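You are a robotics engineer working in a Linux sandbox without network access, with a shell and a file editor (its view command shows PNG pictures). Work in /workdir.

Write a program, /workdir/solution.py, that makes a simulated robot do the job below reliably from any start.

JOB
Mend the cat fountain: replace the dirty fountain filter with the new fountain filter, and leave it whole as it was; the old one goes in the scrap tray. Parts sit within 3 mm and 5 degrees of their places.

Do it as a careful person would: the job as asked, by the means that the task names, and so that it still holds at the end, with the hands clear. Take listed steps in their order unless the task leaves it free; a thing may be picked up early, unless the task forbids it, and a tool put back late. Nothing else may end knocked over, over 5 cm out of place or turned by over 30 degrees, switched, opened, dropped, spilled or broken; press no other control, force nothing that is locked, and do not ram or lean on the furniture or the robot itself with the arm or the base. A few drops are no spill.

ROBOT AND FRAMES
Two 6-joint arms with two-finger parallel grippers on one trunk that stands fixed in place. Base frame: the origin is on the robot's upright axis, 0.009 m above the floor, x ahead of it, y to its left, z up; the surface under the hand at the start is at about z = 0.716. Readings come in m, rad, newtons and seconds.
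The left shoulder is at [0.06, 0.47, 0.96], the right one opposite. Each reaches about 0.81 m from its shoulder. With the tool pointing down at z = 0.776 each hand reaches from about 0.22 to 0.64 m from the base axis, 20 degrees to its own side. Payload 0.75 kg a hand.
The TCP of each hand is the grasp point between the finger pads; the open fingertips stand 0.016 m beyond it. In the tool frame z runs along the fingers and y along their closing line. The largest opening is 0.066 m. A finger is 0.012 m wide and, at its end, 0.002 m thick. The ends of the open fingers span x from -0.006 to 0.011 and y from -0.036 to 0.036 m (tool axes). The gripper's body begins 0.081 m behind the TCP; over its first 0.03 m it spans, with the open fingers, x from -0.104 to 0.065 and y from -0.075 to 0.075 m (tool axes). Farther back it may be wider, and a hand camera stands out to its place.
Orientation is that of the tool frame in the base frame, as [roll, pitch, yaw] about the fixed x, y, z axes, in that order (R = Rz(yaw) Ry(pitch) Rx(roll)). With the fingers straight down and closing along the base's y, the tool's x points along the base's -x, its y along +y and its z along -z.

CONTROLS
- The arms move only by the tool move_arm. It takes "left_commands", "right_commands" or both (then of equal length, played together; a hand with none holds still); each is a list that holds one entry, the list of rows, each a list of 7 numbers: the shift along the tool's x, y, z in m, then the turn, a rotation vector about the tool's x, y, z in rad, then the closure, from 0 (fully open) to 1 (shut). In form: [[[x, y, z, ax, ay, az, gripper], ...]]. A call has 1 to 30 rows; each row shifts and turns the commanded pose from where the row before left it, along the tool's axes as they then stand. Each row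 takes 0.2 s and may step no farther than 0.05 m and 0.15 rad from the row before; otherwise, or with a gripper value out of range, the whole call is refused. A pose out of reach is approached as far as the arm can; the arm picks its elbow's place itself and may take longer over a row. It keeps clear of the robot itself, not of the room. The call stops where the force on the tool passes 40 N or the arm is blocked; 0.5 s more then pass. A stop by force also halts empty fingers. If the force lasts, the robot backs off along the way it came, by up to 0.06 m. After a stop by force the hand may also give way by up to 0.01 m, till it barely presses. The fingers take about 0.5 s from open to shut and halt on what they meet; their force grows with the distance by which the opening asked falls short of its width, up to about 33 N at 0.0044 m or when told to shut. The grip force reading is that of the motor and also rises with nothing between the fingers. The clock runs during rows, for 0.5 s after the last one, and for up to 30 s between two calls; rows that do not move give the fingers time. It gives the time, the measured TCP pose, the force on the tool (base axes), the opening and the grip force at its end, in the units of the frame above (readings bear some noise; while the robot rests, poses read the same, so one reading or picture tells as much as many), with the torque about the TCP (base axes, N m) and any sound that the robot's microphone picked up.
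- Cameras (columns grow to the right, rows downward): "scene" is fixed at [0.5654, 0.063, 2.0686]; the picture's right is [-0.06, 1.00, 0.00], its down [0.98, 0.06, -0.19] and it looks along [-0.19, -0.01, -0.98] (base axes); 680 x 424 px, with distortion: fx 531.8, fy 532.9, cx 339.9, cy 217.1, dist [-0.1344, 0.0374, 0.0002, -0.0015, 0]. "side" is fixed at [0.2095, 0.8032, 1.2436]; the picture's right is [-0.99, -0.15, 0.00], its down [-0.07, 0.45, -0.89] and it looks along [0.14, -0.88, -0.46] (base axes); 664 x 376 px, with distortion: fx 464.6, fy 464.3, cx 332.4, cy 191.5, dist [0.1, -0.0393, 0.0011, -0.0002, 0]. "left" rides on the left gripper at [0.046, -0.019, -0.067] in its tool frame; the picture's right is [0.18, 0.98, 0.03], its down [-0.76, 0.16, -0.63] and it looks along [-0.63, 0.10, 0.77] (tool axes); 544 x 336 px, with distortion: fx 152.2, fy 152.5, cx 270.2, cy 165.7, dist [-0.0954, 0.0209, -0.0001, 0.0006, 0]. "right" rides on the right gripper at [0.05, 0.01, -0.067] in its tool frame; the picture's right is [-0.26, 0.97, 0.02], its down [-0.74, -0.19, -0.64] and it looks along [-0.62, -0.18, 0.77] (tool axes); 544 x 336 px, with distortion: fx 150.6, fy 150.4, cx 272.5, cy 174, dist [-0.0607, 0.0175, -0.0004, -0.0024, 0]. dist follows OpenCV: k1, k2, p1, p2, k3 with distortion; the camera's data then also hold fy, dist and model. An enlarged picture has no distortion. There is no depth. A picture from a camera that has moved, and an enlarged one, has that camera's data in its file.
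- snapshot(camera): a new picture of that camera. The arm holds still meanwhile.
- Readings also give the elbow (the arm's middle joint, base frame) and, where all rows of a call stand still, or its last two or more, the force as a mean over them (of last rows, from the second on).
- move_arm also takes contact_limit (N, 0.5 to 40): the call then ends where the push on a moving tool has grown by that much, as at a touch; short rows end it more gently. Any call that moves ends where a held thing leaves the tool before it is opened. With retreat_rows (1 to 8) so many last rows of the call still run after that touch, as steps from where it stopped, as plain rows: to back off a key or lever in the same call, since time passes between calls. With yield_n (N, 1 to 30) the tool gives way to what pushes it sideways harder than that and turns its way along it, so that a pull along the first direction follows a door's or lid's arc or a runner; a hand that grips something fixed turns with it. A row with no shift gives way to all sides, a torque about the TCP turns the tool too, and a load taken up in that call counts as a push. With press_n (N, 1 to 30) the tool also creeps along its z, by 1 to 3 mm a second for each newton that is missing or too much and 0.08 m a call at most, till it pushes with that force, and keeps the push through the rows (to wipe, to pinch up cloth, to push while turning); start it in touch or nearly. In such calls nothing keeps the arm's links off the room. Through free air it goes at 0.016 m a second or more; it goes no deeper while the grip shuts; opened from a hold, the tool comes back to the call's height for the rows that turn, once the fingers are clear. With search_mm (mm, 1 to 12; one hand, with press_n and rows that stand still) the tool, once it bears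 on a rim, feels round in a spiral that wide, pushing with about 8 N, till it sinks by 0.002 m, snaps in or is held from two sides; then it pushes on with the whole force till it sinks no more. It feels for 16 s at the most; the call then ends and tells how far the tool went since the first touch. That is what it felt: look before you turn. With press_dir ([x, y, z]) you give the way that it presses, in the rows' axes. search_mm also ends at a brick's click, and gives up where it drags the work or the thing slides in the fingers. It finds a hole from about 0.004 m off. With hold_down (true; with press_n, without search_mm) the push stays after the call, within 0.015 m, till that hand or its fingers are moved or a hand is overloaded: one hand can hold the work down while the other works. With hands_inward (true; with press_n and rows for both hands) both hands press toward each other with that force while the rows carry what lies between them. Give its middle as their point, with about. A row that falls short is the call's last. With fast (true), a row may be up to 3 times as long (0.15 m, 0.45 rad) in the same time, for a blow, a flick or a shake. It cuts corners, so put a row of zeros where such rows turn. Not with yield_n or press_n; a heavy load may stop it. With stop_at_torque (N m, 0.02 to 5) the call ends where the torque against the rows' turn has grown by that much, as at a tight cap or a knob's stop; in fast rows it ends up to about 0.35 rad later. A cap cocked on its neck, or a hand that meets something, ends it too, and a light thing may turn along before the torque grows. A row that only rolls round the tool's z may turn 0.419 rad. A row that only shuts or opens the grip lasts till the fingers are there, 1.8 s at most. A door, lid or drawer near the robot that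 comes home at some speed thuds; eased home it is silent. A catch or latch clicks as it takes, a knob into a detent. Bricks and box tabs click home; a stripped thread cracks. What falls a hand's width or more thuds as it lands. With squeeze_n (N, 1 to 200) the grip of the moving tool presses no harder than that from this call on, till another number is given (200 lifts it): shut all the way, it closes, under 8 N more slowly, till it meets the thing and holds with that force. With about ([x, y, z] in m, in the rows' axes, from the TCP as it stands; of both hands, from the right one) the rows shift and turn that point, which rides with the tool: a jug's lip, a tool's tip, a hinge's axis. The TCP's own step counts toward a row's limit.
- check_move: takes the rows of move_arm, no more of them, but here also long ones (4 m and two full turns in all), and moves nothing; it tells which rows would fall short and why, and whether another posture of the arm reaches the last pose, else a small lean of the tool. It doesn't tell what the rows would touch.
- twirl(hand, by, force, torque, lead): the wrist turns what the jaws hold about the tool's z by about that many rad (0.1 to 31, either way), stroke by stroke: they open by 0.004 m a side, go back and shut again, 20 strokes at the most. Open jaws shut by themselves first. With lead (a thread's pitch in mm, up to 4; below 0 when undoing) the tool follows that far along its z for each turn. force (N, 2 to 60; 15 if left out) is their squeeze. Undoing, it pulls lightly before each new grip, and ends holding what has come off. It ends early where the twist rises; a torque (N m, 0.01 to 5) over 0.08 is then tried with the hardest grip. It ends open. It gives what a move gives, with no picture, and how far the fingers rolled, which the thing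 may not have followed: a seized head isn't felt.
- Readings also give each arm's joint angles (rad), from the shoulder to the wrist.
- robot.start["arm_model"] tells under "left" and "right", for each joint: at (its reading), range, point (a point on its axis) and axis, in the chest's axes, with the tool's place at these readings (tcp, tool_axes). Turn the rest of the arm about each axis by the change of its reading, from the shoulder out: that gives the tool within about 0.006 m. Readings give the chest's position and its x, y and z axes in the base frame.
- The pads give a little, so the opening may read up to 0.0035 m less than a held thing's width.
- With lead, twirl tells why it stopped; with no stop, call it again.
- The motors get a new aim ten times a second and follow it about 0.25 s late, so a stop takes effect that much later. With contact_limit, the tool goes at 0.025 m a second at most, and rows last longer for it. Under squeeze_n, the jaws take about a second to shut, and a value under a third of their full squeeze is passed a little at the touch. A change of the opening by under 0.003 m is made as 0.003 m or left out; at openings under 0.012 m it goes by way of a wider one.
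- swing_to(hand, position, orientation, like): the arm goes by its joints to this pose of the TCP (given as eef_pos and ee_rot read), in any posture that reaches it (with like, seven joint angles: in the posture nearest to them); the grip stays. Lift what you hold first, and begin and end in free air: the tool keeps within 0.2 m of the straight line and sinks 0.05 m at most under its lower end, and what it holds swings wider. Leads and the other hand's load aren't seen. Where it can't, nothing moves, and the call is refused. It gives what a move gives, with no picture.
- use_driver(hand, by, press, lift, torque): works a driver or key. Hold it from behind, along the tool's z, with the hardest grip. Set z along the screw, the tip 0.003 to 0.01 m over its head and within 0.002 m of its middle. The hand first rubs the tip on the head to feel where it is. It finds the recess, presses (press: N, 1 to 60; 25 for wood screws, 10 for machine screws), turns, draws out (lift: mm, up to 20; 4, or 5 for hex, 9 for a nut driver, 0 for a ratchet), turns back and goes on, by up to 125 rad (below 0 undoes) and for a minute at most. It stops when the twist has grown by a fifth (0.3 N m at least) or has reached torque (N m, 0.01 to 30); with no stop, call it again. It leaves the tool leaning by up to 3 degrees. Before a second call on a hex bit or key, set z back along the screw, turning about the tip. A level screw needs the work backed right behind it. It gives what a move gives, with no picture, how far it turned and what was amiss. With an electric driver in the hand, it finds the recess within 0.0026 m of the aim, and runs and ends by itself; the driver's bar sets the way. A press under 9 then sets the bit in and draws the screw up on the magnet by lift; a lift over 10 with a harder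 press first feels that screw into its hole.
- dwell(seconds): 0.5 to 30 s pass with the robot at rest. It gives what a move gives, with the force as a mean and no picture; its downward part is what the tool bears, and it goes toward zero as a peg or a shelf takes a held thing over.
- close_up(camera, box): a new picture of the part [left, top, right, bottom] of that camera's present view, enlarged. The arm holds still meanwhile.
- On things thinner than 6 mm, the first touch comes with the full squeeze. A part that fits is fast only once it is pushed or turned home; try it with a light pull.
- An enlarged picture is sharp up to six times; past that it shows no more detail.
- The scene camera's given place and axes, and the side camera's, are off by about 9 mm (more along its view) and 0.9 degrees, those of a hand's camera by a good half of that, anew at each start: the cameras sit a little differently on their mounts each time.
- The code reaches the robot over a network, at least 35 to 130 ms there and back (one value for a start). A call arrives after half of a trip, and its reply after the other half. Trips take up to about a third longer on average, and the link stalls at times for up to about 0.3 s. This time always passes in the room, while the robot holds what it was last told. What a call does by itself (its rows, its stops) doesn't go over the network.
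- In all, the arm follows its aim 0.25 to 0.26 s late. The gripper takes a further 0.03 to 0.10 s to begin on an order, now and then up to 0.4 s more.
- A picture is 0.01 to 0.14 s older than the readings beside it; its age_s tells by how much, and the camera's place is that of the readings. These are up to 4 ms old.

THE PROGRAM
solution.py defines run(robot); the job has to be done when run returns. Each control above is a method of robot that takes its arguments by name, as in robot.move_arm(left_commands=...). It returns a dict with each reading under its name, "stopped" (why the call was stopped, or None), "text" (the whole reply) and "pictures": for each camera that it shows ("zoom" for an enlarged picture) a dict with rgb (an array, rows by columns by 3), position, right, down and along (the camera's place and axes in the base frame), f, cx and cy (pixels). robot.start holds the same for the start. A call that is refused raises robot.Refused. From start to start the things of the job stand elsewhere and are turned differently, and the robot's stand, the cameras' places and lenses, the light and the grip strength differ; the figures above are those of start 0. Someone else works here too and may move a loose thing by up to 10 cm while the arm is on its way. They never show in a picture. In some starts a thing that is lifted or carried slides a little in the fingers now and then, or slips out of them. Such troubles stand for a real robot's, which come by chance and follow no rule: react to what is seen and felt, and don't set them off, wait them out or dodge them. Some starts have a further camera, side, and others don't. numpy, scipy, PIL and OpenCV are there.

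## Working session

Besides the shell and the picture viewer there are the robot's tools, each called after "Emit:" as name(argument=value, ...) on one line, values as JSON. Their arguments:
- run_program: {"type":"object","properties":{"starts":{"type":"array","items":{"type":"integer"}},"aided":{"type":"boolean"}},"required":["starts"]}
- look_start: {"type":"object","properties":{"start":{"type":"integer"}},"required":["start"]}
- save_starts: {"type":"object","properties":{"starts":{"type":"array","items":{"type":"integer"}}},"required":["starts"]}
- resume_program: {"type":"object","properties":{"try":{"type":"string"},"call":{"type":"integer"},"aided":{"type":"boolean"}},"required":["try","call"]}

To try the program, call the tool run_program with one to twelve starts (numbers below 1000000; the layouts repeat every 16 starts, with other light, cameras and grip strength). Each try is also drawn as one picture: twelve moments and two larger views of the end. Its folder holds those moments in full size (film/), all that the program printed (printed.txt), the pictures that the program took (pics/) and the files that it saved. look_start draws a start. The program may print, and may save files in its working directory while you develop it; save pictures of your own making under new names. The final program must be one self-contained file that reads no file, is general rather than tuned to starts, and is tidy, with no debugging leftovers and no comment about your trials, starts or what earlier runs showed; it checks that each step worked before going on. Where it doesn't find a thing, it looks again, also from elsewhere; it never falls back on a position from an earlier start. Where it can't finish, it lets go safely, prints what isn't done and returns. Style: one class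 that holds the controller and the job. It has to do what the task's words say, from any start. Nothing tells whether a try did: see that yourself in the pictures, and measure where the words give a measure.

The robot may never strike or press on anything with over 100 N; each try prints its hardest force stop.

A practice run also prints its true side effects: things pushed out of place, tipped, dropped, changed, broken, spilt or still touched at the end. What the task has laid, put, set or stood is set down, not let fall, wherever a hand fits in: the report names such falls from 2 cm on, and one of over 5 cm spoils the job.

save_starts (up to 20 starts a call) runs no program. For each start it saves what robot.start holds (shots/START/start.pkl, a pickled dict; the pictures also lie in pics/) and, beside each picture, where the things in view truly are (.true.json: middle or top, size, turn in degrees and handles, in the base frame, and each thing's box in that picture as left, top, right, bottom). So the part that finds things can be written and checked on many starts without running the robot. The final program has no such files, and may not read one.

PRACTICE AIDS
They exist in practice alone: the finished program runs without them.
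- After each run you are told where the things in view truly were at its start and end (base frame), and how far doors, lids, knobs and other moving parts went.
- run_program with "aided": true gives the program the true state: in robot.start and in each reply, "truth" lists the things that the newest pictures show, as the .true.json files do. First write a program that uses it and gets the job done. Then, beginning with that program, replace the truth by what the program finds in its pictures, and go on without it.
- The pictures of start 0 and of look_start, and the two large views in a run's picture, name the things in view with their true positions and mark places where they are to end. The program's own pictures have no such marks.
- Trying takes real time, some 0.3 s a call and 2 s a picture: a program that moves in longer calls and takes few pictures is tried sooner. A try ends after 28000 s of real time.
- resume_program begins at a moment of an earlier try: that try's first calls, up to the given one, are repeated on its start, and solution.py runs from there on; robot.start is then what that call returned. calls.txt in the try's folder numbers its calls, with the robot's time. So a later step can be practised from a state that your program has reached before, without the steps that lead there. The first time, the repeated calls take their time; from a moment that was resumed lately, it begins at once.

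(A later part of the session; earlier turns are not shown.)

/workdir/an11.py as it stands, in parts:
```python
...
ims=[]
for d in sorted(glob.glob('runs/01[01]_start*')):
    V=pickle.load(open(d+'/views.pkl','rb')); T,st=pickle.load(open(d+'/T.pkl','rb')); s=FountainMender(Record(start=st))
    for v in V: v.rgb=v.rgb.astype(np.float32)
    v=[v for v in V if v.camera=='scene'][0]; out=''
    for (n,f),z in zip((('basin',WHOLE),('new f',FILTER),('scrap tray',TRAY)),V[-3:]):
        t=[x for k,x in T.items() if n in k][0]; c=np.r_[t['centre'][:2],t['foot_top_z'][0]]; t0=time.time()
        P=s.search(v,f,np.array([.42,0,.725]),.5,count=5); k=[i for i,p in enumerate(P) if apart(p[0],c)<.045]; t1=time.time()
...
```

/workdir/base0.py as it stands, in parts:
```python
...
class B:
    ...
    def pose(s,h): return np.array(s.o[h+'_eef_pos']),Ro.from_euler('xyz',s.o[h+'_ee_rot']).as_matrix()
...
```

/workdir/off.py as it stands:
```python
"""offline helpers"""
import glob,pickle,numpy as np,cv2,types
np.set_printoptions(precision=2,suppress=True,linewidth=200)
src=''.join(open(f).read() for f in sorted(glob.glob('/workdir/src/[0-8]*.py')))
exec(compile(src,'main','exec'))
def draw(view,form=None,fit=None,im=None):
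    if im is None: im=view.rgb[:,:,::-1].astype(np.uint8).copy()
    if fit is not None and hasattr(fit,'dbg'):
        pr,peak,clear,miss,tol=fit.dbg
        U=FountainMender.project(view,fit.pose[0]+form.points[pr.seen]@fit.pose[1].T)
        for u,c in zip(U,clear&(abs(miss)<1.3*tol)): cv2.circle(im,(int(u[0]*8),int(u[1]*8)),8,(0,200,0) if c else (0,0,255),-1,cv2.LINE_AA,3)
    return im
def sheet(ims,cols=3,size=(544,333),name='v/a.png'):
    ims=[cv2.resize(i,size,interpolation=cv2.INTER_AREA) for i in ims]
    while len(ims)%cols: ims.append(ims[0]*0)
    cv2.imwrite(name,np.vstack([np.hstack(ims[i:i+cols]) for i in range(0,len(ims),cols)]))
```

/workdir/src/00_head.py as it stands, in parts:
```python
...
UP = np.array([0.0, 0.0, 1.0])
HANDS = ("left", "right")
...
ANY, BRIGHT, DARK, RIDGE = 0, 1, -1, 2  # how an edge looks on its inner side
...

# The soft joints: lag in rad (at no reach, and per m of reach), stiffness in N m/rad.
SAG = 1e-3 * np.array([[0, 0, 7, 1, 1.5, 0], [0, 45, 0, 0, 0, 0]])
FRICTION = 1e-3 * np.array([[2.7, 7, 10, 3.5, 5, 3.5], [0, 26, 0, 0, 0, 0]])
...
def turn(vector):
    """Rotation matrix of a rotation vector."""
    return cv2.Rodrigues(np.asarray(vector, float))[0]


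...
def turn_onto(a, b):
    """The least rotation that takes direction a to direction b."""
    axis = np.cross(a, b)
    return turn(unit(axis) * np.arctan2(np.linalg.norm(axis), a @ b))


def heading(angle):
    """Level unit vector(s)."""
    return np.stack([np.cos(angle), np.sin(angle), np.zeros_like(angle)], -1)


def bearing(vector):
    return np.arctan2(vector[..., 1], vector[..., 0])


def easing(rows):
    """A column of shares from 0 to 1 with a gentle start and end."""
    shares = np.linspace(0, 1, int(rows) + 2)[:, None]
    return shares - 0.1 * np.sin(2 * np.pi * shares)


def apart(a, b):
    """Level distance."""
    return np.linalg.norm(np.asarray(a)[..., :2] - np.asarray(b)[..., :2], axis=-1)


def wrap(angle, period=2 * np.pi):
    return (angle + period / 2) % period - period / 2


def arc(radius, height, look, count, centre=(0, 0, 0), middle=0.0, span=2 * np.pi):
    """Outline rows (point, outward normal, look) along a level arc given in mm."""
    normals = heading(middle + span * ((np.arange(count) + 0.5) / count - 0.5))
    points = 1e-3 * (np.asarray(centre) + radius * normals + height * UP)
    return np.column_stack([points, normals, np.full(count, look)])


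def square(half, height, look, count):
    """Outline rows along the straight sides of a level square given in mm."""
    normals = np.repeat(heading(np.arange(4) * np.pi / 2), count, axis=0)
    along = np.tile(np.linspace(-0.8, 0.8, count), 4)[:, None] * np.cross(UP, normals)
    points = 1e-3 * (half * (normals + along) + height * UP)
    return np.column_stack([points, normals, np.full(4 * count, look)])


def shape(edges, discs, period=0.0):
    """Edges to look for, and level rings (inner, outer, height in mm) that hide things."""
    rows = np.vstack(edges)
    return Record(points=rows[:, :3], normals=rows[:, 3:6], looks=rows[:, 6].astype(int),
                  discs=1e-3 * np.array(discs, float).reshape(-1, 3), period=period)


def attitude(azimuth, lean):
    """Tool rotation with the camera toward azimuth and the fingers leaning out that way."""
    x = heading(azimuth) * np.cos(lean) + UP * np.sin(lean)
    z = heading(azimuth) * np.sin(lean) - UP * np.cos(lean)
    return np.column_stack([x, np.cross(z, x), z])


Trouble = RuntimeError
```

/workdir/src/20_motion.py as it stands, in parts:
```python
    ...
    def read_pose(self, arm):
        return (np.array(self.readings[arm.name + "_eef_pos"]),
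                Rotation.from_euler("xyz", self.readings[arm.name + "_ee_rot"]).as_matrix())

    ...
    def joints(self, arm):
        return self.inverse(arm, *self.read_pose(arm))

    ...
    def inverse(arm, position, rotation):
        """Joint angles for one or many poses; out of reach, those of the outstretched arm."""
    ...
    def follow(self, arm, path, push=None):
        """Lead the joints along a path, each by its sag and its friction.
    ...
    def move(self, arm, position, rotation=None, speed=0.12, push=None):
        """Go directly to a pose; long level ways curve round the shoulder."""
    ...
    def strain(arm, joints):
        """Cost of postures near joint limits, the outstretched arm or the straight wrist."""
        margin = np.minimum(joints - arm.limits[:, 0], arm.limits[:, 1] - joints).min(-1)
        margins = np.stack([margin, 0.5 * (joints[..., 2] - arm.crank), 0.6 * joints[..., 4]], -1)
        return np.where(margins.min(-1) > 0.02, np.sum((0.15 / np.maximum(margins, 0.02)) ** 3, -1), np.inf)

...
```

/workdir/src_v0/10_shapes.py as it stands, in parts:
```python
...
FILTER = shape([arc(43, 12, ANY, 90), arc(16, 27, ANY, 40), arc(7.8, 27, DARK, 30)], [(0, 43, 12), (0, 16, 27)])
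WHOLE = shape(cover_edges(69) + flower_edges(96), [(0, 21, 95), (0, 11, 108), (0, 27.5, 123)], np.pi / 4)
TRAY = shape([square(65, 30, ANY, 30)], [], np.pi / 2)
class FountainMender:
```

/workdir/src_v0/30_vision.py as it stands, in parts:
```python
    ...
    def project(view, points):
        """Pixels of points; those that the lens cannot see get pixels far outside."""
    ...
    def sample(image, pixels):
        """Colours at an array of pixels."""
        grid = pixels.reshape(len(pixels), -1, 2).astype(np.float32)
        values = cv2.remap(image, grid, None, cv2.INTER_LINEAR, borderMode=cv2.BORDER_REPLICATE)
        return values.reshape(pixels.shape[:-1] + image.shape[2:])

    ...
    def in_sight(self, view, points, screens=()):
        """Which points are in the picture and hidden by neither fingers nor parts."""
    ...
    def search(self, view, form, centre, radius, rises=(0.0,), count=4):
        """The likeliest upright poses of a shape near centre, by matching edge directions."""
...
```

View /workdir/v/a.png

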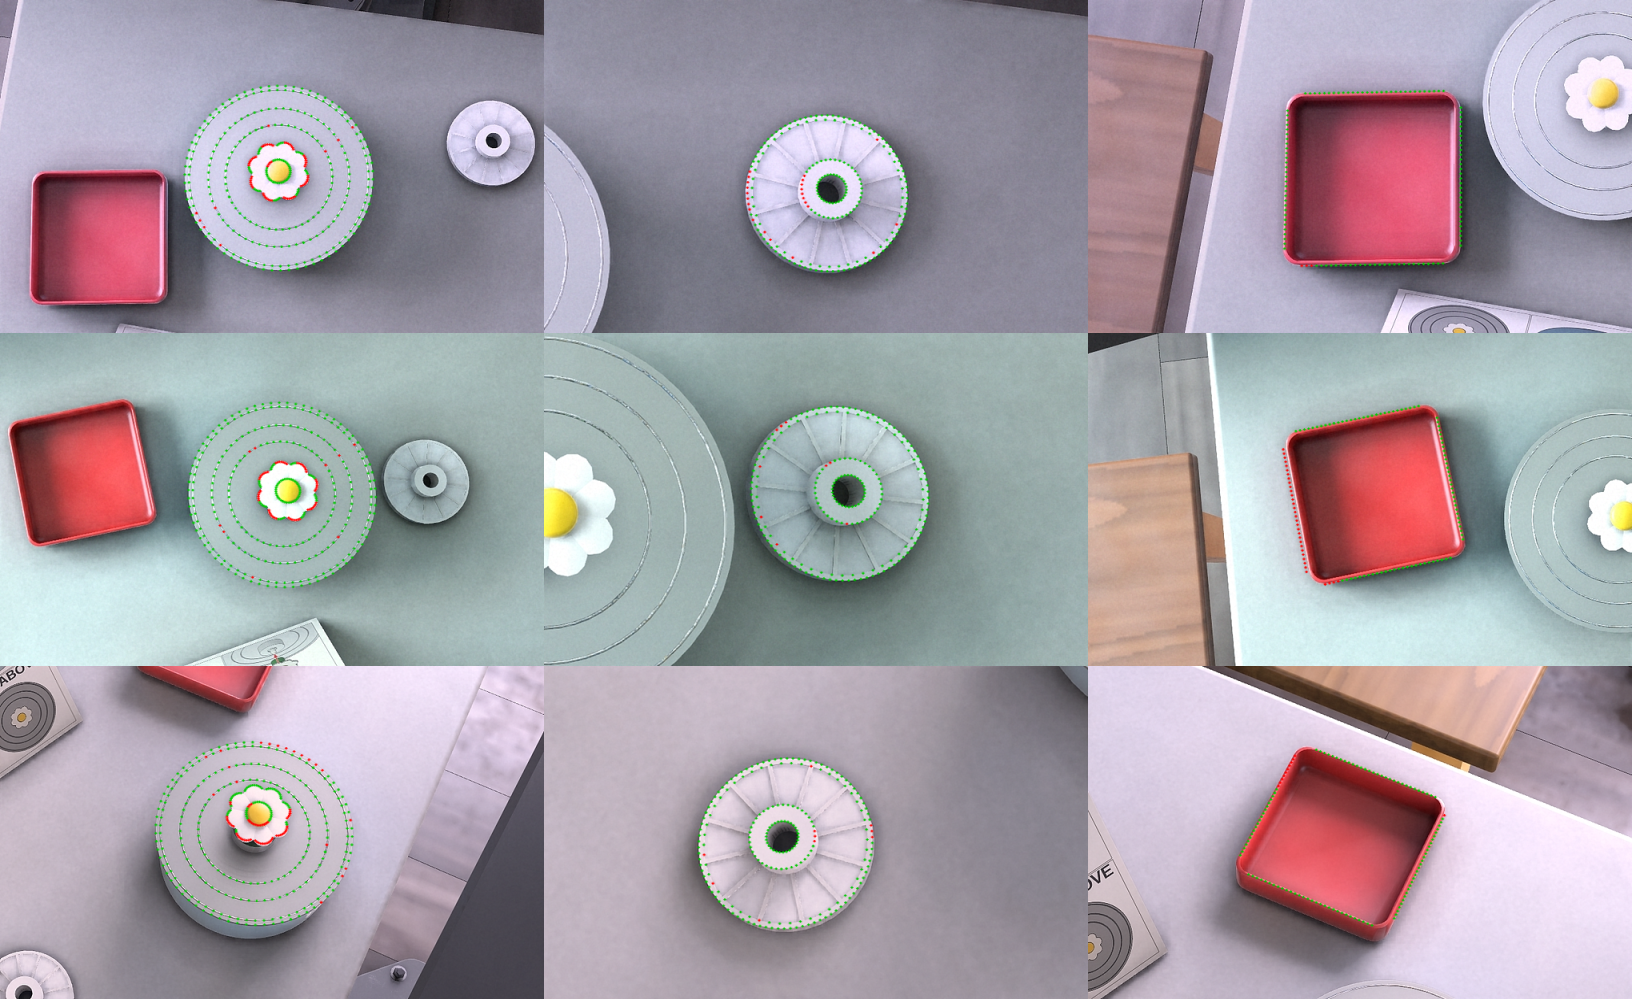

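```bash
cd /workdir && cat > an12.py <<'E'
from off import *
import time,sys
FountainMender.make_things=lambda s:None
CELL=.005
X,Y=np.mgrid[0.0:.9:CELL,-.8:.8:CELL]
def drum(r,h): return shape([arc(r,h,ANY,8)],[(0,r,z) for z in np.linspace(4,h,int(h/10)+2)])
def bare(s,v,P,screens):
    seen=s.in_sight(v,P,screens)&(P[...,0]>.17)
    blur=max(.8,.5*CELL*v.f/(v.place[2]-P[0,0,2]))
    col=np.log(s.sample(cv2.GaussianBlur(v.rgb,(0,0),blur),s.project(v,P))+20)
    detail=np.abs(col-cv2.GaussianBlur(col,(0,0),1.5)).max(2)
    noise=np.percentile(detail[seen],20)
    rough=detail>.014+3*noise
    smooth=ndimage.binary_erosion(seen&~rough,iterations=1)
    core=ndimage.binary_erosion(smooth,iterations=2)
    lab,n=ndimage.label(core)
    return seen,rough,smooth,lab,col,noise
ims=[]
for d in sorted(glob.glob('runs/01[01]_start*'))[int(sys.argv[1]):int(sys.argv[2])]:
    V=pickle.load(open(d+'/views.pkl','rb')); T,st=pickle.load(open(d+'/T.pkl','rb')); s=FountainMender(Record(start=st))
    for v in V: v.rgb=v.rgb.astype(np.float32)
    v=[v for v in V if v.camera=='scene'][0]; C=[];Q=[]
    for n,f in(('basin',WHOLE),('new f',FILTER),('scrap tray',TRAY)):
        t=[x for k,x in T.items() if n in k][0]; C.append(np.r_[t['centre'][:2],t['foot_top_z'][0]]); Q.append(s.search(v,f,C[-1],.05,count=1)[0])
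    sh=C[0]-Q[0][0]; v.place+=sh; P=np.stack([X,Y,X*0+C[0][2]],-1)
    screens=[(drum(*a),(q[0]+sh,q[1])) for a,q in zip(((90,80),(45,20),(88,30)),Q)]
    for w in (v,[v for v in V if v.camera=='left'][-1]):
        seen,rough,smooth,lab,col,noise=bare(s,w,P,screens)
        im=(np.exp(col)-20)[:,:,::-1].copy(); im[~seen]*=.3; im[rough&seen]=(0,0,255); k=np.bincount(lab.ravel())[1:].argmax()+1; im[lab==k]=im[lab==k]*.6+(0,100,0)
        im=im[::-1,::-1].copy(); cv2.putText(im,d[14:]+' %.4f'%noise,(4,14),0,.45,(0,255,255),1); ims.append(im)
sheet(ims,6,(320,180))
E
python an12.py 0 24
```

```text
[ WARN:0@5.042] global loadsave.cpp:1063 imwrite_ Unsupported depth image for selected encoder is fallbacked to CV_8U.
```

View /workdir/v/a.png

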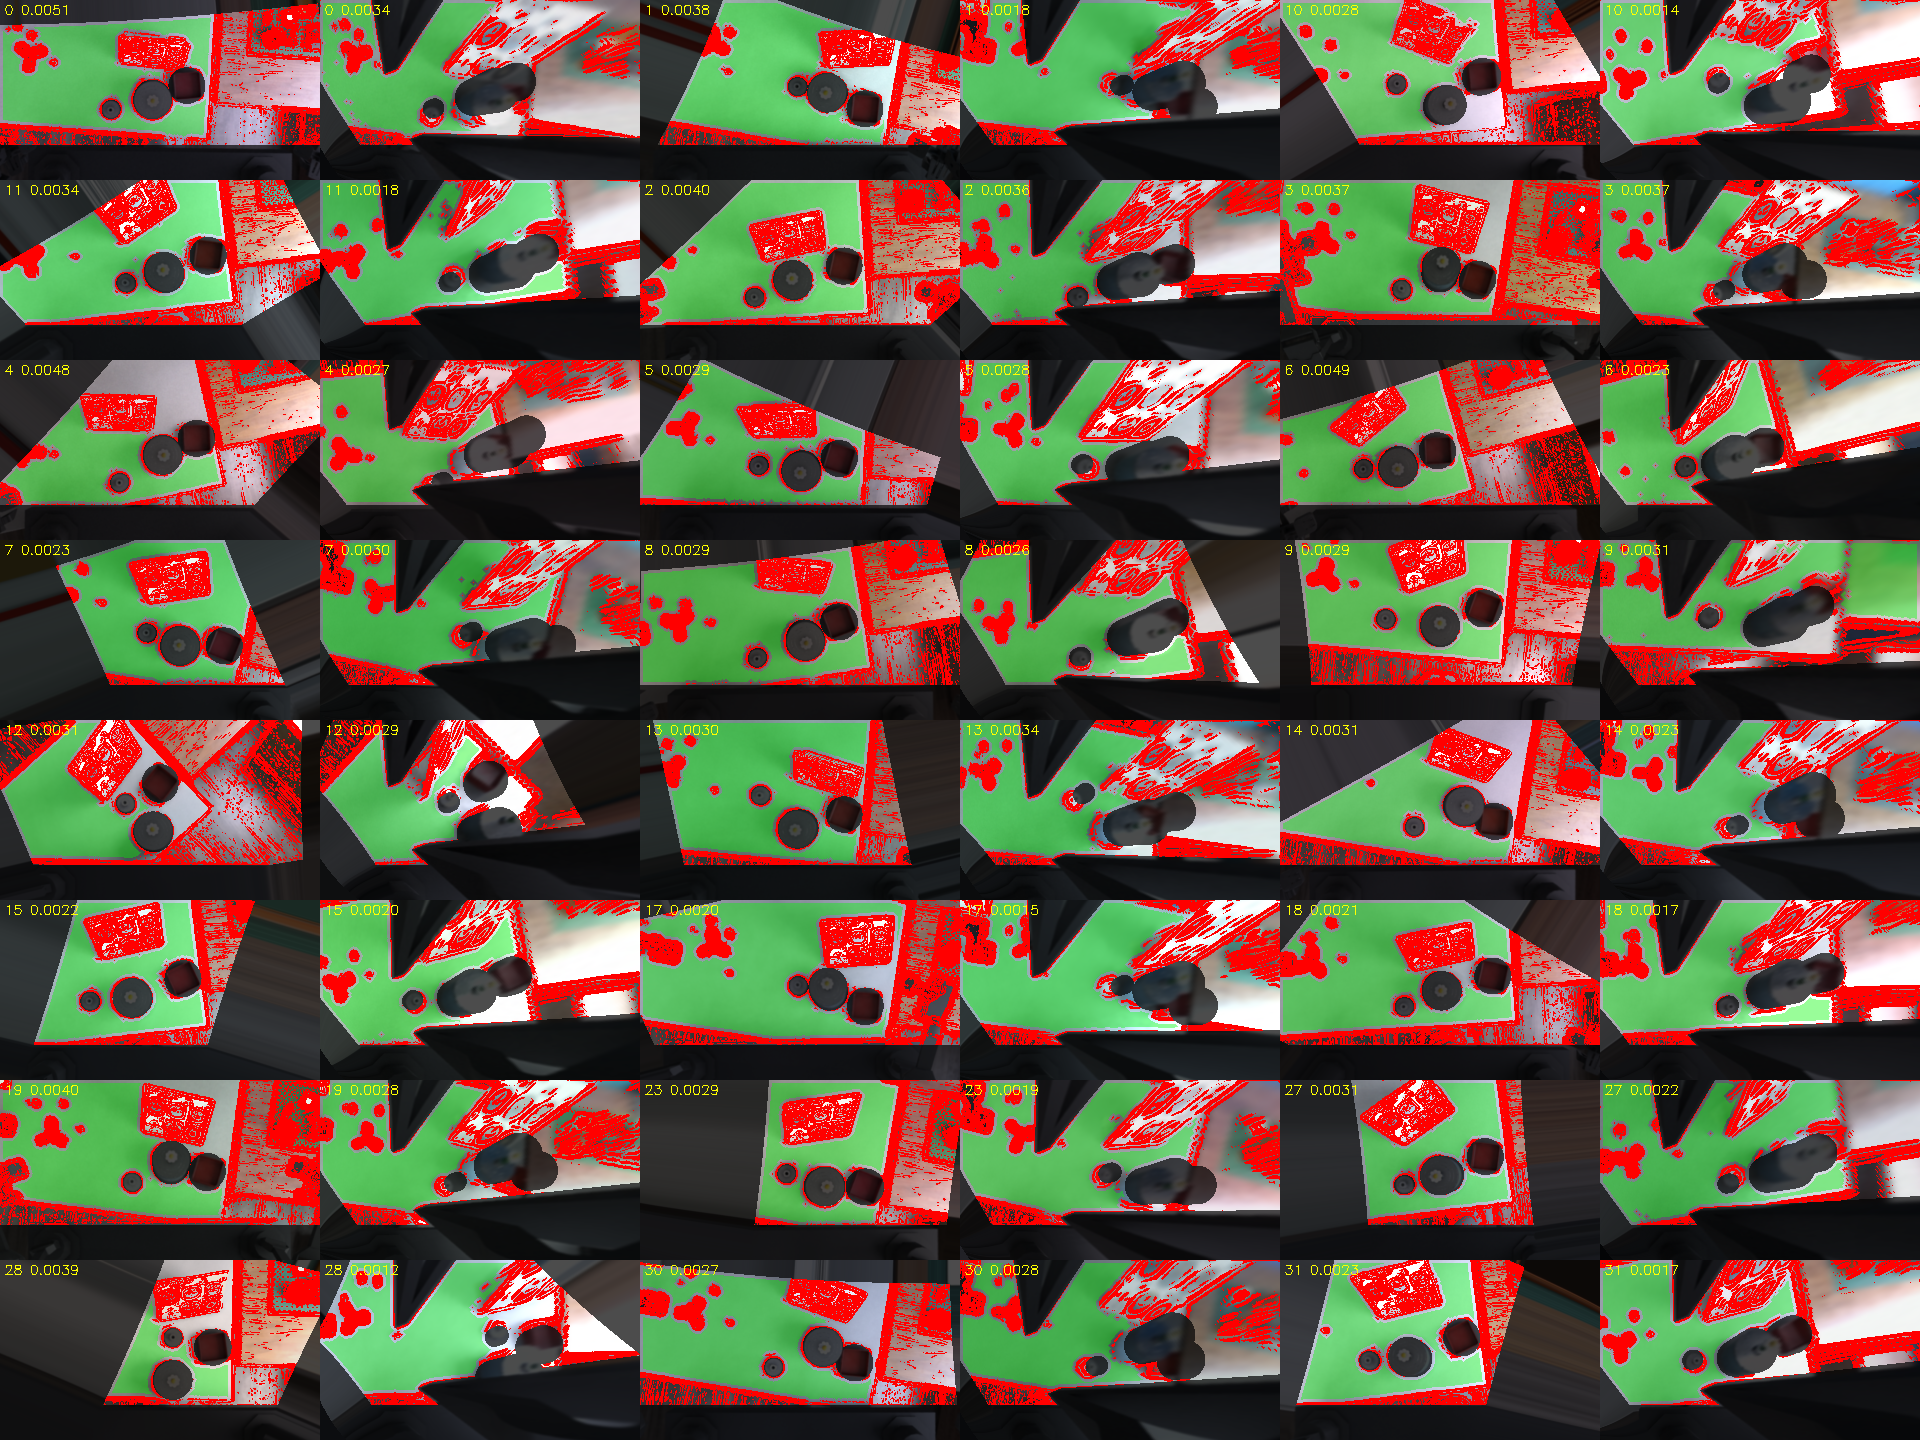

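```bash
cd /workdir && python - <<'E'
p='/workdir/src/00_head.py'; s=open(p).read()
a=s.index('def attitude'); 
s=s[:a]+'''def attitude(azimuth, lean):
    """Tool rotation(s) with the camera toward azimuth and the fingers leaning out that way."""
    lean = np.asarray(lean)[..., None]
    x = heading(azimuth) * np.cos(lean) + UP * np.sin(lean)
    z = heading(azimuth) * np.sin(lean) - UP * np.cos(lean)
    return np.stack([x, np.cross(z, x), z], -1)


def placed(points, pose):
    """Points of a body that stands at one or many poses."""
    return pose[0][..., None, :] + points @ np.swapaxes(pose[1], -1, -2)


def tilt_of(rotation):
    return np.arccos(np.clip(rotation[2, 2], -1, 1))


def yaw_of(rotation):
    return bearing(turn_onto(rotation[:, 2], UP) @ rotation[:, 0])


Trouble = RuntimeError
'''
s=s.replace('''# The soft joints''','''# Points on the outside of a hand, from the fingers to the wrist, in the tool frame.
HAND = 1e-3 * np.array([(x, side * y, z) for side in (1, -1) for x, y, z in [
    (4, 36, 12), (-15, 52, -30), (20, 52, -30), (0, 70, -60), (60, 25, -70), (65, 25, -105),
    (30, 75, -85), (-30, 75, -85), (30, 40, -85), (0, 75, -112), (-65, 22, -85),
    (-104, 22, -81), (-115, 22, -112), (35, 35, -150), (-35, 35, -150), (30, 30, -200), (-30, 30, -200)]])
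PLATFORM_FRONT, PLATFORM_TOP = 0.17, 0.84   # the slab that carries both arms

# The map of the table.
CELL = 0.005
CELLS = np.moveaxis(np.mgrid[0:0.9:CELL, -0.8:0.8:CELL, 0:1][..., 0], 0, -1)
CRUISE = 0.175                              # height of an empty hand's ways over the table

# The soft joints''')
open(p,'w').write(s)
E
cat > src/10_shapes.py <<'E'


def cover_edges(z):
    return [arc(88, z + 10, ANY, 70), arc(84, z + 10, RIDGE, 70),
            arc(66, z + 10, RIDGE, 60), arc(50, z + 10, RIDGE, 50)]


def spout_edges(z):
    petals = [arc(8.9, z + 27, BRIGHT, 11, 18.5 * heading(a), a, 2.2) for a in np.arange(8) * np.pi / 4]
    return petals + [arc(10.8, z + 28.5, ANY, 36)]


def filter_edges(z):
    return [arc(43, z + 12, BRIGHT, 90), arc(40.5, z + 12, DARK, 50), arc(16, z + 27, BRIGHT, 40), arc(7.8, z + 27, DARK, 30)]


SPOUT = shape(spout_edges(0), [(0, 11, 12), (0, 27.5, 27)], np.pi / 4)
COVER = shape(cover_edges(0) + [arc(21, 26, ANY, 40), arc(7.8, 26, ANY, 30)], [(0, 88, 10), (0, 21, 18), (0, 21, 26)])
FILTER = shape(filter_edges(0), [(0, 43, 4), (0, 43, 12), (0, 16, 27)])
WHOLE = shape(cover_edges(69) + spout_edges(96), [(0, 21, 95), (0, 11, 108), (0, 27.5, 123)], np.pi / 4)
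COVERED = shape(cover_edges(69) + [arc(21, 95, ANY, 40)], [(0, 21, 87), (0, 21, 95)])
FILLED = EMPTY = shape([arc(86, 74, ANY, 90), arc(83, 74, ANY, 90)], [])
TRAY = shape([square(65, 30, ANY, 30)], [], np.pi / 2)


class FountainMender:
E
cat > src/40_plan.py <<'E'

    # ------------------------------------------------------------------ the things and the room

    def make_things(self):
        """The things of the job.  A part is gripped at the height grip, by the point pad of the tool."""
        def part(name, form, radius, height, seat, grip, pad, width, on_pipe=True):
            return Record(name=name, form=form, radius=radius, height=height, seat=seat, grip=grip,
                          pad=np.array(pad), width=width, on_pipe=on_pipe, pose=None)

        self.spout = part("flower spout", SPOUT, 0.0275, 0.032, 0.096, 0.026, (0.003, 0, 0.004), 0.053)
        self.cover = part("cover", COVER, 0.088, 0.026, 0.069, 0.020, (0.0045, 0, 0.010), 0.040)
        self.dirty = part("dirty filter", FILTER, 0.043, 0.027, 0.035, 0.021, (0.0045, 0, 0.010), 0.030)
        self.fresh = part("new filter", FILTER, 0.043, 0.027, 0.035, 0.021, (0.0045, 0, 0.010), 0.030, False)
        self.parts = [self.spout, self.cover, self.dirty, self.fresh]
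        self.basin = Record(name="fountain", radius=0.088, height=0.079, on_pipe=False, pose=None)
        self.tray = Record(name="scrap tray", form=TRAY, radius=0.085, height=0.030, on_pipe=False, pose=None)
        self.table = 0.725
        self.bare = np.zeros(CELLS.shape[:2], bool)     # cells known to be table with no clutter on it
        self.clutter = np.zeros(CELLS.shape[:2])        # height of what else stands there

    def form_of(self, thing):
        if thing is not self.basin:
            return thing.form
        if self.cover.on_pipe:
            return WHOLE if self.spout.on_pipe else COVERED
        return FILLED if self.dirty.on_pipe or self.fresh.on_pipe else EMPTY

    def pose_of(self, thing):
        return self.seat_of(thing) if thing.on_pipe else thing.pose

    def seat_of(self, part):
        return self.basin.pose[0] + part.seat * UP, self.basin.pose[1]

    def standing(self, but=None):
        """The things whose place is known and that no hand holds."""
        gone = [but] + [arm.load for arm in self.arms.values()]
        return [thing for thing in (self.basin, self.tray, *self.parts)
                if all(thing is not other for other in gone) and self.pose_of(thing) is not None]

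    def map_table(self, views):
        """Tell bare table from clutter: it is smooth, of one colour and joins the fountain."""
        cells = CELLS + self.table * UP
        screens = [(Record(discs=[(0, thing.radius, z) for z in np.linspace(0.004, thing.height, 6)]), self.pose_of(thing))
                   for thing in self.standing()]
        bare, known = np.zeros_like(self.bare), np.zeros_like(self.bare)
        seed = apart(cells, self.basin.pose[0]) < self.basin.radius + 0.07
        for view in views:
            covered = self.in_sight(view, cells) & (cells[..., 0] > PLATFORM_FRONT)
            if view.camera in HANDS:
                covered &= apart(cells, view.place) < 0.45
            seen = covered & self.in_sight(view, cells, screens)
            if seen.sum() < 100:
                continue
            blur = max(0.8, 0.5 * CELL * view.f / (view.place[2] - self.table))
            colours = np.log(self.sample(cv2.GaussianBlur(view.rgb, (0, 0), blur), self.project(view, cells)) + 20)
            detail = np.abs(colours - cv2.GaussianBlur(colours, (0, 0), 1.5)).max(2)
            smooth = seen & (detail < 0.014 + 3 * np.percentile(detail[seen], 20))
            labels, count = ndimage.label(ndimage.binary_erosion(smooth, iterations=3))
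            patches = sorted((labels == label for label in np.unique(labels[seed | bare]) if label), key=np.sum)
            for patch in patches:
                tint = np.median(colours[patch], axis=0) - np.median(colours[patches[-1]], axis=0)
                if np.ptp(tint) < 0.05 and abs(tint.mean()) < 0.5:
                    bare |= ndimage.binary_dilation(patch, iterations=1 if view.camera in HANDS else 4) & ~known
            known |= ndimage.binary_erosion(covered, iterations=2)
        for thing in self.standing():
            if thing is not self.tray:
                bare |= apart(cells, self.pose_of(thing)[0]) < thing.radius + 0.01
        top = np.zeros(bare.shape, np.uint8)
        cv2.fillConvexPoly(top, cv2.convexHull(cv2.findNonZero(bare.astype(np.uint8))), 1)
        other = (top > 0) & ~bare
        for thing in self.standing():
            other &= apart(cells, self.pose_of(thing)[0]) > thing.radius + 0.03
        self.bare, self.clutter = bare, other * np.minimum(0.02 + 2.5 * CELL * ndimage.distance_transform_edt(other), 0.2)

    def relief(self, but=None):
        """Height of everything that a hand could run into."""
        heights = np.where(CELLS[..., 0] < PLATFORM_FRONT, PLATFORM_TOP, self.table + self.clutter)
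        for thing in self.standing(but):
            origin = self.pose_of(thing)[0]
            distance = apart(CELLS, origin)
            solid = distance < thing.radius
            if thing is self.basin:
                heights[distance < 0.007] = origin[2] + PIPE_TOP
                solid &= (distance > thing.radius - 0.008) | self.cover.on_pipe
            heights = np.maximum(heights, solid * (origin[2] + thing.height))
        return heights

    @staticmethod
    def clearance(relief, points, margin):
        """Least height of each set of points over the relief, widened by margin."""
        size = 2 * int(margin / CELL) + 1
        widened = cv2.dilate(relief, cv2.getStructuringElement(cv2.MORPH_ELLIPSE, (size, size)))
        index = np.clip(np.rint((points - CELLS[0, 0])[..., :2] / CELL).astype(int), 0, np.array(relief.shape) - 1)
        return (points[..., 2] - widened[index[..., 0], index[..., 1]]).min(-1)

    # ------------------------------------------------------------------ planning

    def rate(self, arm, positions, rotations, relief):
        """Cost of working at poses and of coming down to them."""
        above = positions + np.maximum(self.table + CRUISE - positions[:, 2:], 0.03) * UP
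        cost = sum(self.strain(arm, self.inverse(arm, places, rotations)) for places in (positions, above))
        points = placed(HAND[HAND[:, 2] < 0], (positions, rotations))
        body = HAND[HAND[:, 2] < 0, 2] < -0.05
        for chosen, margin, weight in ((points, 0.005, 1000), (points[:, body], 0.015, 400), (points[:, body], 0.035, 30)):
            cost += weight * np.clip(0.7 * margin - self.clearance(relief, chosen, margin), 0, 0.03)
        return cost

    def stances(self, arm, part, pose, relief):
        """Every way for a hand to hold a part at a pose, by lean and by side of approach."""
        origin, axis = pose[0], pose[1][:, 2]
        leans, azimuths = (grid.ravel() for grid in np.meshgrid(LEANS, bearing(origin - arm.shoulder) + SIDES, indexing="ij"))
        rotations = turn_onto(UP, axis) @ attitude(azimuths, leans)
        positions = origin + part.grip * axis - rotations @ part.pad
        cost = self.rate(arm, positions, rotations, relief) + 8 * (leans - 0.42) ** 2 + 4 * apart(origin, arm.shoulder)
        return Record(cost=cost.reshape(len(LEANS), -1), azimuths=azimuths[:len(SIDES)])

    def parking_spots(self, part, arm):
        """Some roomy places on the table, each with its cost."""
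        room = CELL * ndimage.distance_transform_edt(self.bare)
        for thing in self.standing(part):
            room = np.minimum(room, apart(CELLS, self.pose_of(thing)[0]) - thing.radius - 0.01)
        slack = room - part.radius
        cost = (100 * np.maximum(0.05 - slack, 0) + 4 * apart(CELLS, self.basin.pose[0])
                + 40 * np.maximum(np.abs(apart(CELLS, arm.shoulder) - 0.42) - 0.12, 0))
        cost[slack < 0.005] = np.inf
        spots = []
        while len(spots) < 6 and cost.min() < 20:
            spot = CELLS.reshape(-1, 3)[cost.argmin()]
            spots.append(((spot + self.table * UP, np.eye(3)), cost.min()))
            cost[apart(CELLS, spot) < 0.05] = np.inf
        return spots

    def plan(self, part, target):
        """The hand and the grip with which a part best gets to a target (None: onto the table)."""
        source, relief = self.pose_of(part), self.relief(part)
        change = np.abs(SIDES - SIDES[:, None])
        best = Record(cost=60.0)
        for arm in self.arms.values():
            here = self.stances(arm, part, source, relief)
            for goal, cost in self.parking_spots(part, arm) if target is None else [(self.goal_of(part, target), 0)]:
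                there = self.stances(arm, part, goal, relief)
                costs = cost + here.cost[:, :, None] + there.cost[:, None] + np.where(change < 2, 0.3 * change, np.inf)
                if target is self.basin:
                    costs += np.abs(wrap(there.azimuths - here.azimuths[:, None] + yaw_of(source[1]) - yaw_of(goal[1]))) * (part is not self.fresh)
                i, j, k = np.unravel_index(costs.argmin(), costs.shape)
                if costs[i, j, k] < best.cost:
                    best = Record(cost=costs[i, j, k], arm=arm, lean=LEANS[i], azimuth=here.azimuths[j],
                                  end_azimuth=there.azimuths[k], goal=goal)
        if not hasattr(best, "arm"):
            raise Trouble(f"no hand has a clear way with the {part.name}")
        return best

    def goal_of(self, part, target):
        return self.seat_of(part) if target is self.basin else (target.pose[0] + 0.004 * UP, target.pose[1])

    def plan_hold(self, arm, other_hand):
        """Where the fingers press on the cover, from its middle, and how, clear of the other hand."""
        centre = self.basin.pose[0] + self.basin.height * UP
        leans, azimuths = (grid.ravel() for grid in np.meshgrid(np.radians([40, 45, 50, 55, 60]), bearing(centre - arm.shoulder) + SIDES))
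        rotations = attitude(azimuths, leans)
        offsets = -0.045 * heading(azimuths) - rotations @ [0, 0, 0.016]
        hands = placed(HAND[HAND[:, 2] < -0.05], (centre + offsets, rotations))
        gaps = np.linalg.norm(hands[:, :, None] - other_hand, axis=-1).min((1, 2))
        cost = self.rate(arm, centre + offsets + 0.004 * UP, rotations, self.relief(self.cover)) + 500 * np.maximum(0.07 - gaps, 0)
        if cost.min() == np.inf:
            raise Trouble(f"the {arm.name} hand cannot hold the fountain down")
        self.dbg = (cost.min(), gaps[cost.argmin()], np.degrees([leans[cost.argmin()], azimuths[cost.argmin()]]))  # DEV
        return offsets[cost.argmin()], rotations[cost.argmin()]
E
python - <<'E'
p='/workdir/src/00_head.py'; s=open(p).read()
s=s.replace('''
# The soft joints''','''LEANS = np.radians([0, 12, 24, 32, 38, 44, 50])
SIDES = np.radians(np.arange(10, 351, 10))  # where the fingers point, from straight away from the shoulder
PIPE_TOP = 0.107

# The soft joints''')
open(p,'w').write(s)
E
cat >> src/20_motion.py <<'E'

    def travel(self, arm, position, rotation):
        """Take the empty hand up, and in an arc over everything to a pose at cruising height or more."""
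        start = self.read_pose(arm)[0]
        if start[2] < self.table + CRUISE - 0.01:
            self.move(arm, np.r_[start[:2], self.table + CRUISE])
        first = self.joints(arm)
        change = self.inverse(arm, position, rotation) - first
        shares = easing(np.abs(change / [0.08, 0.08, 0.1, 0.14, 0.14, 0.14]).max())
        path = first + shares * change
        path[:, 1] -= min(0.25, 0.2 * np.abs(change).max()) * np.sin(np.pi * shares[:, 0])
        if not self.follow(arm, path):
            raise Trouble(f"the {arm.name} arm met something on its way")

    def park(self, arm):
        """Take a hand out of the way, to where its camera overlooks its side of the table."""
        position = arm.shoulder + [0.21, -0.05, 0.12] * arm.mirror
        if np.linalg.norm(self.read_pose(arm)[0] - position) > 0.03:
            self.travel(arm, position, attitude(np.pi + 1.2 * arm.mirror[1], 0))
E
cat > an13.py <<'E'
from off import *
import time,sys
ims=[]
for d in sorted(glob.glob('runs/01[01]_start*'))[int(sys.argv[1]):int(sys.argv[2])]:
    V=pickle.load(open(d+'/views.pkl','rb')); T,st=pickle.load(open(d+'/T.pkl','rb')); s=FountainMender(Record(start=st))
    for v in V: v.rgb=v.rgb.astype(np.float32)
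    v=[v for v in V if v.camera=='scene'][0]; C=[];Q=[]
    for n,f in(('basin',WHOLE),('new f',FILTER),('scrap tray',TRAY)):
        t=[x for k,x in T.items() if n in k][0]; C.append(np.r_[t['centre'][:2],t['foot_top_z'][0]]); Q.append(s.search(v,f,C[-1],.05,count=1)[0])
    sh=C[0]-Q[0][0]; v.place+=sh; s.table=C[0][2]
    for t,q in zip((s.basin,s.fresh,s.tray),Q): t.pose=(q[0]+sh,q[1])
    s.map_table([v]+[[v for v in V if v.camera==h][-1] for h in HANDS])
    H=s.relief()-s.table; im=np.dstack([H*1200,H*1200+s.bare*70,H*1200]).clip(0,255).astype(np.uint8); out=d[14:].rjust(2); t0=time.time()
    for part,tg,col in((s.spout,None,(0,255,255)),(s.cover,None,(255,100,0)),(s.dirty,s.tray,(0,0,255)),(s.fresh,s.basin,(255,0,255)),(s.cover,s.basin,None),(s.spout,s.basin,None)):
        try: p=s.plan(part,tg)
        except Trouble as e: out+=' | FAIL'; continue
        a=p.arm; o=s.pose_of(part)[0]
        out+=' | %s %4.1f l%2d %4d>%4d'%(a.name[0],p.cost,np.degrees(p.lean)+.1,np.degrees(wrap(p.azimuth-bearing(o-a.shoulder))).round(),np.degrees(wrap(p.end_azimuth-bearing(p.goal[0]-a.shoulder))).round())
        if part is s.spout:
            R=attitude(p.azimuth,p.lean); b=[x for x in s.arms.values() if x is not a][0]
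            s.plan_hold(b,placed(HAND,(o+part.grip*UP-R@part.pad,R))); out+=' hold %4.1f gap %d %s'%(s.dbg[0],s.dbg[1]*1e3,s.dbg[2].round())
        part.pose=(p.goal[0],turn((p.end_azimuth-p.azimuth)*UP)@s.pose_of(part)[1]); part.on_pipe=tg is s.basin
        if col: cv2.circle(im,tuple(((p.goal[0]-CELLS[0,0])/CELL).astype(int)[1::-1].tolist()),int(part.radius/CELL),col,1)
    print(out,'%.1f'%(time.time()-t0))
    im=im[::-1,::-1].copy(); cv2.putText(im,d[14:],(4,14),0,.45,(0,255,255),1); ims.append(im)
sheet(ims,5,(320,180))
E
python an13.py 0 24
```

```text
 0 | l  5.2 l24  -60> -60 hold  0.5 gap 71 [ 60. 405.] | l  5.5 l24   70>  70 | r  5.1 l24   30>  60 | l  4.0 l24  -70> -70 | l  3.9 l24   70>  70 | l  4.5 l24  -60> -60 hold  0.1 gap 218 [50. 95.] 0.3
 1 | r  5.6 l24 -120>-140 hold 25.4 gap 20 [ 40. 281.] | l 10.5 l44  -10> -40 | r  3.5 l24   90>  90 | r  6.0 l24   30>  40 | r  8.5 l38   10>  50 | r  4.8 l24 -140>-120 hold 23.0 gap 24 [ 40. 281.] 0.3
10 | r  4.8 l24   70>  70 hold  0.2 gap 71 [ 60. 283.] | l  5.3 l24   60>  70 | r  4.6 l24   60>  60 | l  4.5 l24   50>  50 | l  3.8 l24   70>  60 | r  4.0 l24   70>  70 hold  0.1 gap 268 [ 60. 263.] 0.3
11 | r  4.9 l24   60>  60 hold  0.4 gap 71 [ 60. 266.] | l  6.0 l24  -30> -70 | r  4.6 l24  -50> -50 | l  4.8 l24   50>  30 | l  4.4 l24  -70> -30 | r  4.2 l24   60>  60 hold  0.1 gap 232 [ 60. 266.] 0.3
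 2 | l  5.1 l24  -60> -60 hold  0.5 gap 77 [60. 67.] | l  5.3 l24   70>  70 | r  4.6 l24   50>  50 | l  3.9 l24  -60> -60 | l  3.8 l24   70>  70 | l  4.2 l24  -60> -60 hold  0.1 gap 257 [ 50. 107.] 0.3
 3 | l  5.5 l24  -40> -40 hold  0.5 gap 76 [60. 92.] | l  5.6 l24   50>  70 | r  4.5 l24   50>  50 | l  4.4 l24  -60> -40 | l  4.1 l24   70>  50 | l  4.8 l24  -40> -40 hold  0.1 gap 210 [ 45. 102.] 0.3
 4 | r  5.0 l24   50>  60 hold  0.1 gap 73 [ 60. 267.] | l  5.7 l24   40>  70 | r  4.8 l24   40>  40 | l  4.3 l24  -60> -40 | l  4.2 l24   70>  40 | r  4.3 l24   60>  50 hold  0.1 gap 226 [ 60. 267.] 0.3
 5 | l  5.2 l24  -70> -70 hold  0.5 gap 70 [60. 77.] | l  5.5 l24   60>  70 | r  4.4 l24   80> 110 | l  4.2 l24  -60> -60 | l  3.8 l24   70>  60 | l  4.1 l24  -70> -70 hold  0.1 gap 214 [ 50. 107.] 0.3
 6 | l  4.2 l24 -110>-110 hold  1.1 gap 73 [ 60. 405.] | l  7.6 l24  -90> -90 | l  4.7 l24   50>  30 | l  3.0 l24  -90> -90 | l  3.5 l24  -90> -90 | l  3.0 l24 -110>-110 hold  0.6 gap 324 [ 50. 405.] 0.2
 7 | r  4.9 l24   60>  60 hold  0.5 gap 71 [ 60. 268.] | l  6.6 l32   20>  50 | r  3.4 l24   90>  90 | l  6.1 l24  -30> -20 | l  5.2 l32   50>  20 | r  4.2 l24   60>  60 hold  0.2 gap 157 [ 50. 258.] 0.3
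 8 | r  4.8 l24   60>  60 hold  0.3 gap 72 [ 60. 275.] | l  5.8 l24   40>  40 | r  4.7 l24   50>  50 | l  4.3 l24  -60> -40 | l  4.9 l24   40>  40 | r  4.0 l24   60>  60 hold  0.1 gap 243 [ 60. 265.] 0.3
 9 | r  5.3 l24   40>  50 hold  0.1 gap 74 [ 60. 280.] | l  6.6 l24   40>  50 | r  5.0 l24   30>  30 | l  4.9 l24  -40> -30 | l  4.7 l24   50>  40 | r  4.6 l24   50>  40 hold  0.1 gap 231 [ 60. 270.] 0.2
12 | l  4.4 l24  -80> -80 hold  2.5 gap 65 [60. 72.] | l  4.9 l24  -80> -80 | r  8.9 l38   40>  10 | l  5.1 l12   30>  30 | l  3.6 l24  -80> -80 | l  3.6 l24  -80> -80 hold  0.1 gap 208 [ 50. 112.] 0.3
13 | r  4.7 l24   70>  80 hold  0.2 gap 70 [ 60. 282.] | l  5.1 l24   70>  70 | r  4.2 l24   60>  60 | l  4.7 l24  -50> -50 | l  3.9 l24   70>  70 | r  3.8 l24   80>  70 hold  0.1 gap 246 [ 55. 252.] 0.3
14 | r  5.4 l24   50>  50 hold  0.4 gap 76 [ 60. 275.] | l  8.7 l38  -10> -50 | r  4.2 l24  -40> -40 | r  6.8 l32  -10> -40 | l  6.9 l38  -50> -10 | r  4.5 l24   50>  50 hold  0.3 gap 227 [ 40. -35.] 0.3
15 | l  4.3 l24  -80> -80 hold  0.8 gap 70 [60. 80.] | l  5.6 l24  -90> -90 | r  7.6 l38  -20> -40 | l  3.5 l24  -90> -90 | l  3.3 l24  -90> -90 | l  3.3 l24  -80> -80 hold  0.3 gap 102 [ 45. 390.] 0.2
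17 | r  5.1 l24 -120>-150 hold 25.4 gap 20 [ 40. 281.] | l 10.5 l44  -10> -40 | r  3.5 l24   90>  90 | r  6.3 l32   30>  50 | r  7.8 l38   10>  50 | r  4.4 l24 -150>-120 hold 20.8 gap 33 [ 55. 261.] 0.3
18 | r  5.1 l24   50>  50 hold  0.4 gap 74 [ 60. 268.] | l  6.0 l24  -30> -60 | r  4.7 l24   50>  50 | l  4.7 l24   50>  30 | l  4.4 l24  -60> -30 | r  4.4 l24   50>  50 hold  0.1 gap 231 [ 60. 268.] 0.3
19 | r  5.0 l24   60>  60 hold  0.5 gap 75 [ 60. 278.] | l  6.7 l32   20>  50 | r  4.4 l24   50>  50 | l  5.8 l32   80>  20 | l  5.2 l32   50>  20 | r  4.2 l24   60>  60 hold  0.2 gap 153 [ 40. 278.] 0.3
23 | r  5.0 l24   60>  60 hold  0.5 gap 71 [ 60. 268.] | l  6.6 l32  -20> -50 | r  3.4 l24  120> 120 | l  6.0 l24  -30> -20 | l  5.0 l32  -50> -20 | r  4.2 l24   60>  60 hold  0.2 gap 166 [ 55. 258.] 0.3
27 | r  4.9 l24   60>  60 hold  0.4 gap 71 [ 60. 266.] | l  6.0 l24  -30> -70 | r  4.6 l24   50>  50 | l  4.8 l24   50>  30 | l  4.4 l24  -70> -30 | r  4.2 l24   60>  60 hold  0.1 gap 225 [ 55. 266.] 0.3
28 | r  4.0 l24  100> 100 hold 12.1 gap 48 [ 60. 285.] | l  6.4 l24  -50> -70 | r  3.9 l24   80>  80 | r  4.9 l24   40>  40 | l  4.0 l24  -70> -50 | r  3.3 l24  100> 100 hold  0.1 gap 209 [ 60. 255.] 0.3
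30 | r  5.3 l24   30>  30 hold  0.4 gap 71 [ 60. 275.] | l  8.7 l38  -10> -50 | r  4.0 l24   80>  90 | r  6.7 l32  -20> -40 | l  6.9 l38  -50> -10 | r  4.6 l24   30>  30 hold  0.3 gap 96 [ 40. 285.] 0.3
31 | l  4.5 l24  -80> -80 hold  0.6 gap 70 [60. 80.] | l  5.3 l24   90>  90 | r  7.8 l38  -10> -40 | l  3.5 l24  -90> -90 | l  3.3 l24   90>  90 | l  3.3 l24  -80> -80 hold  0.3 gap 107 [ 45. 390.] 0.2
```

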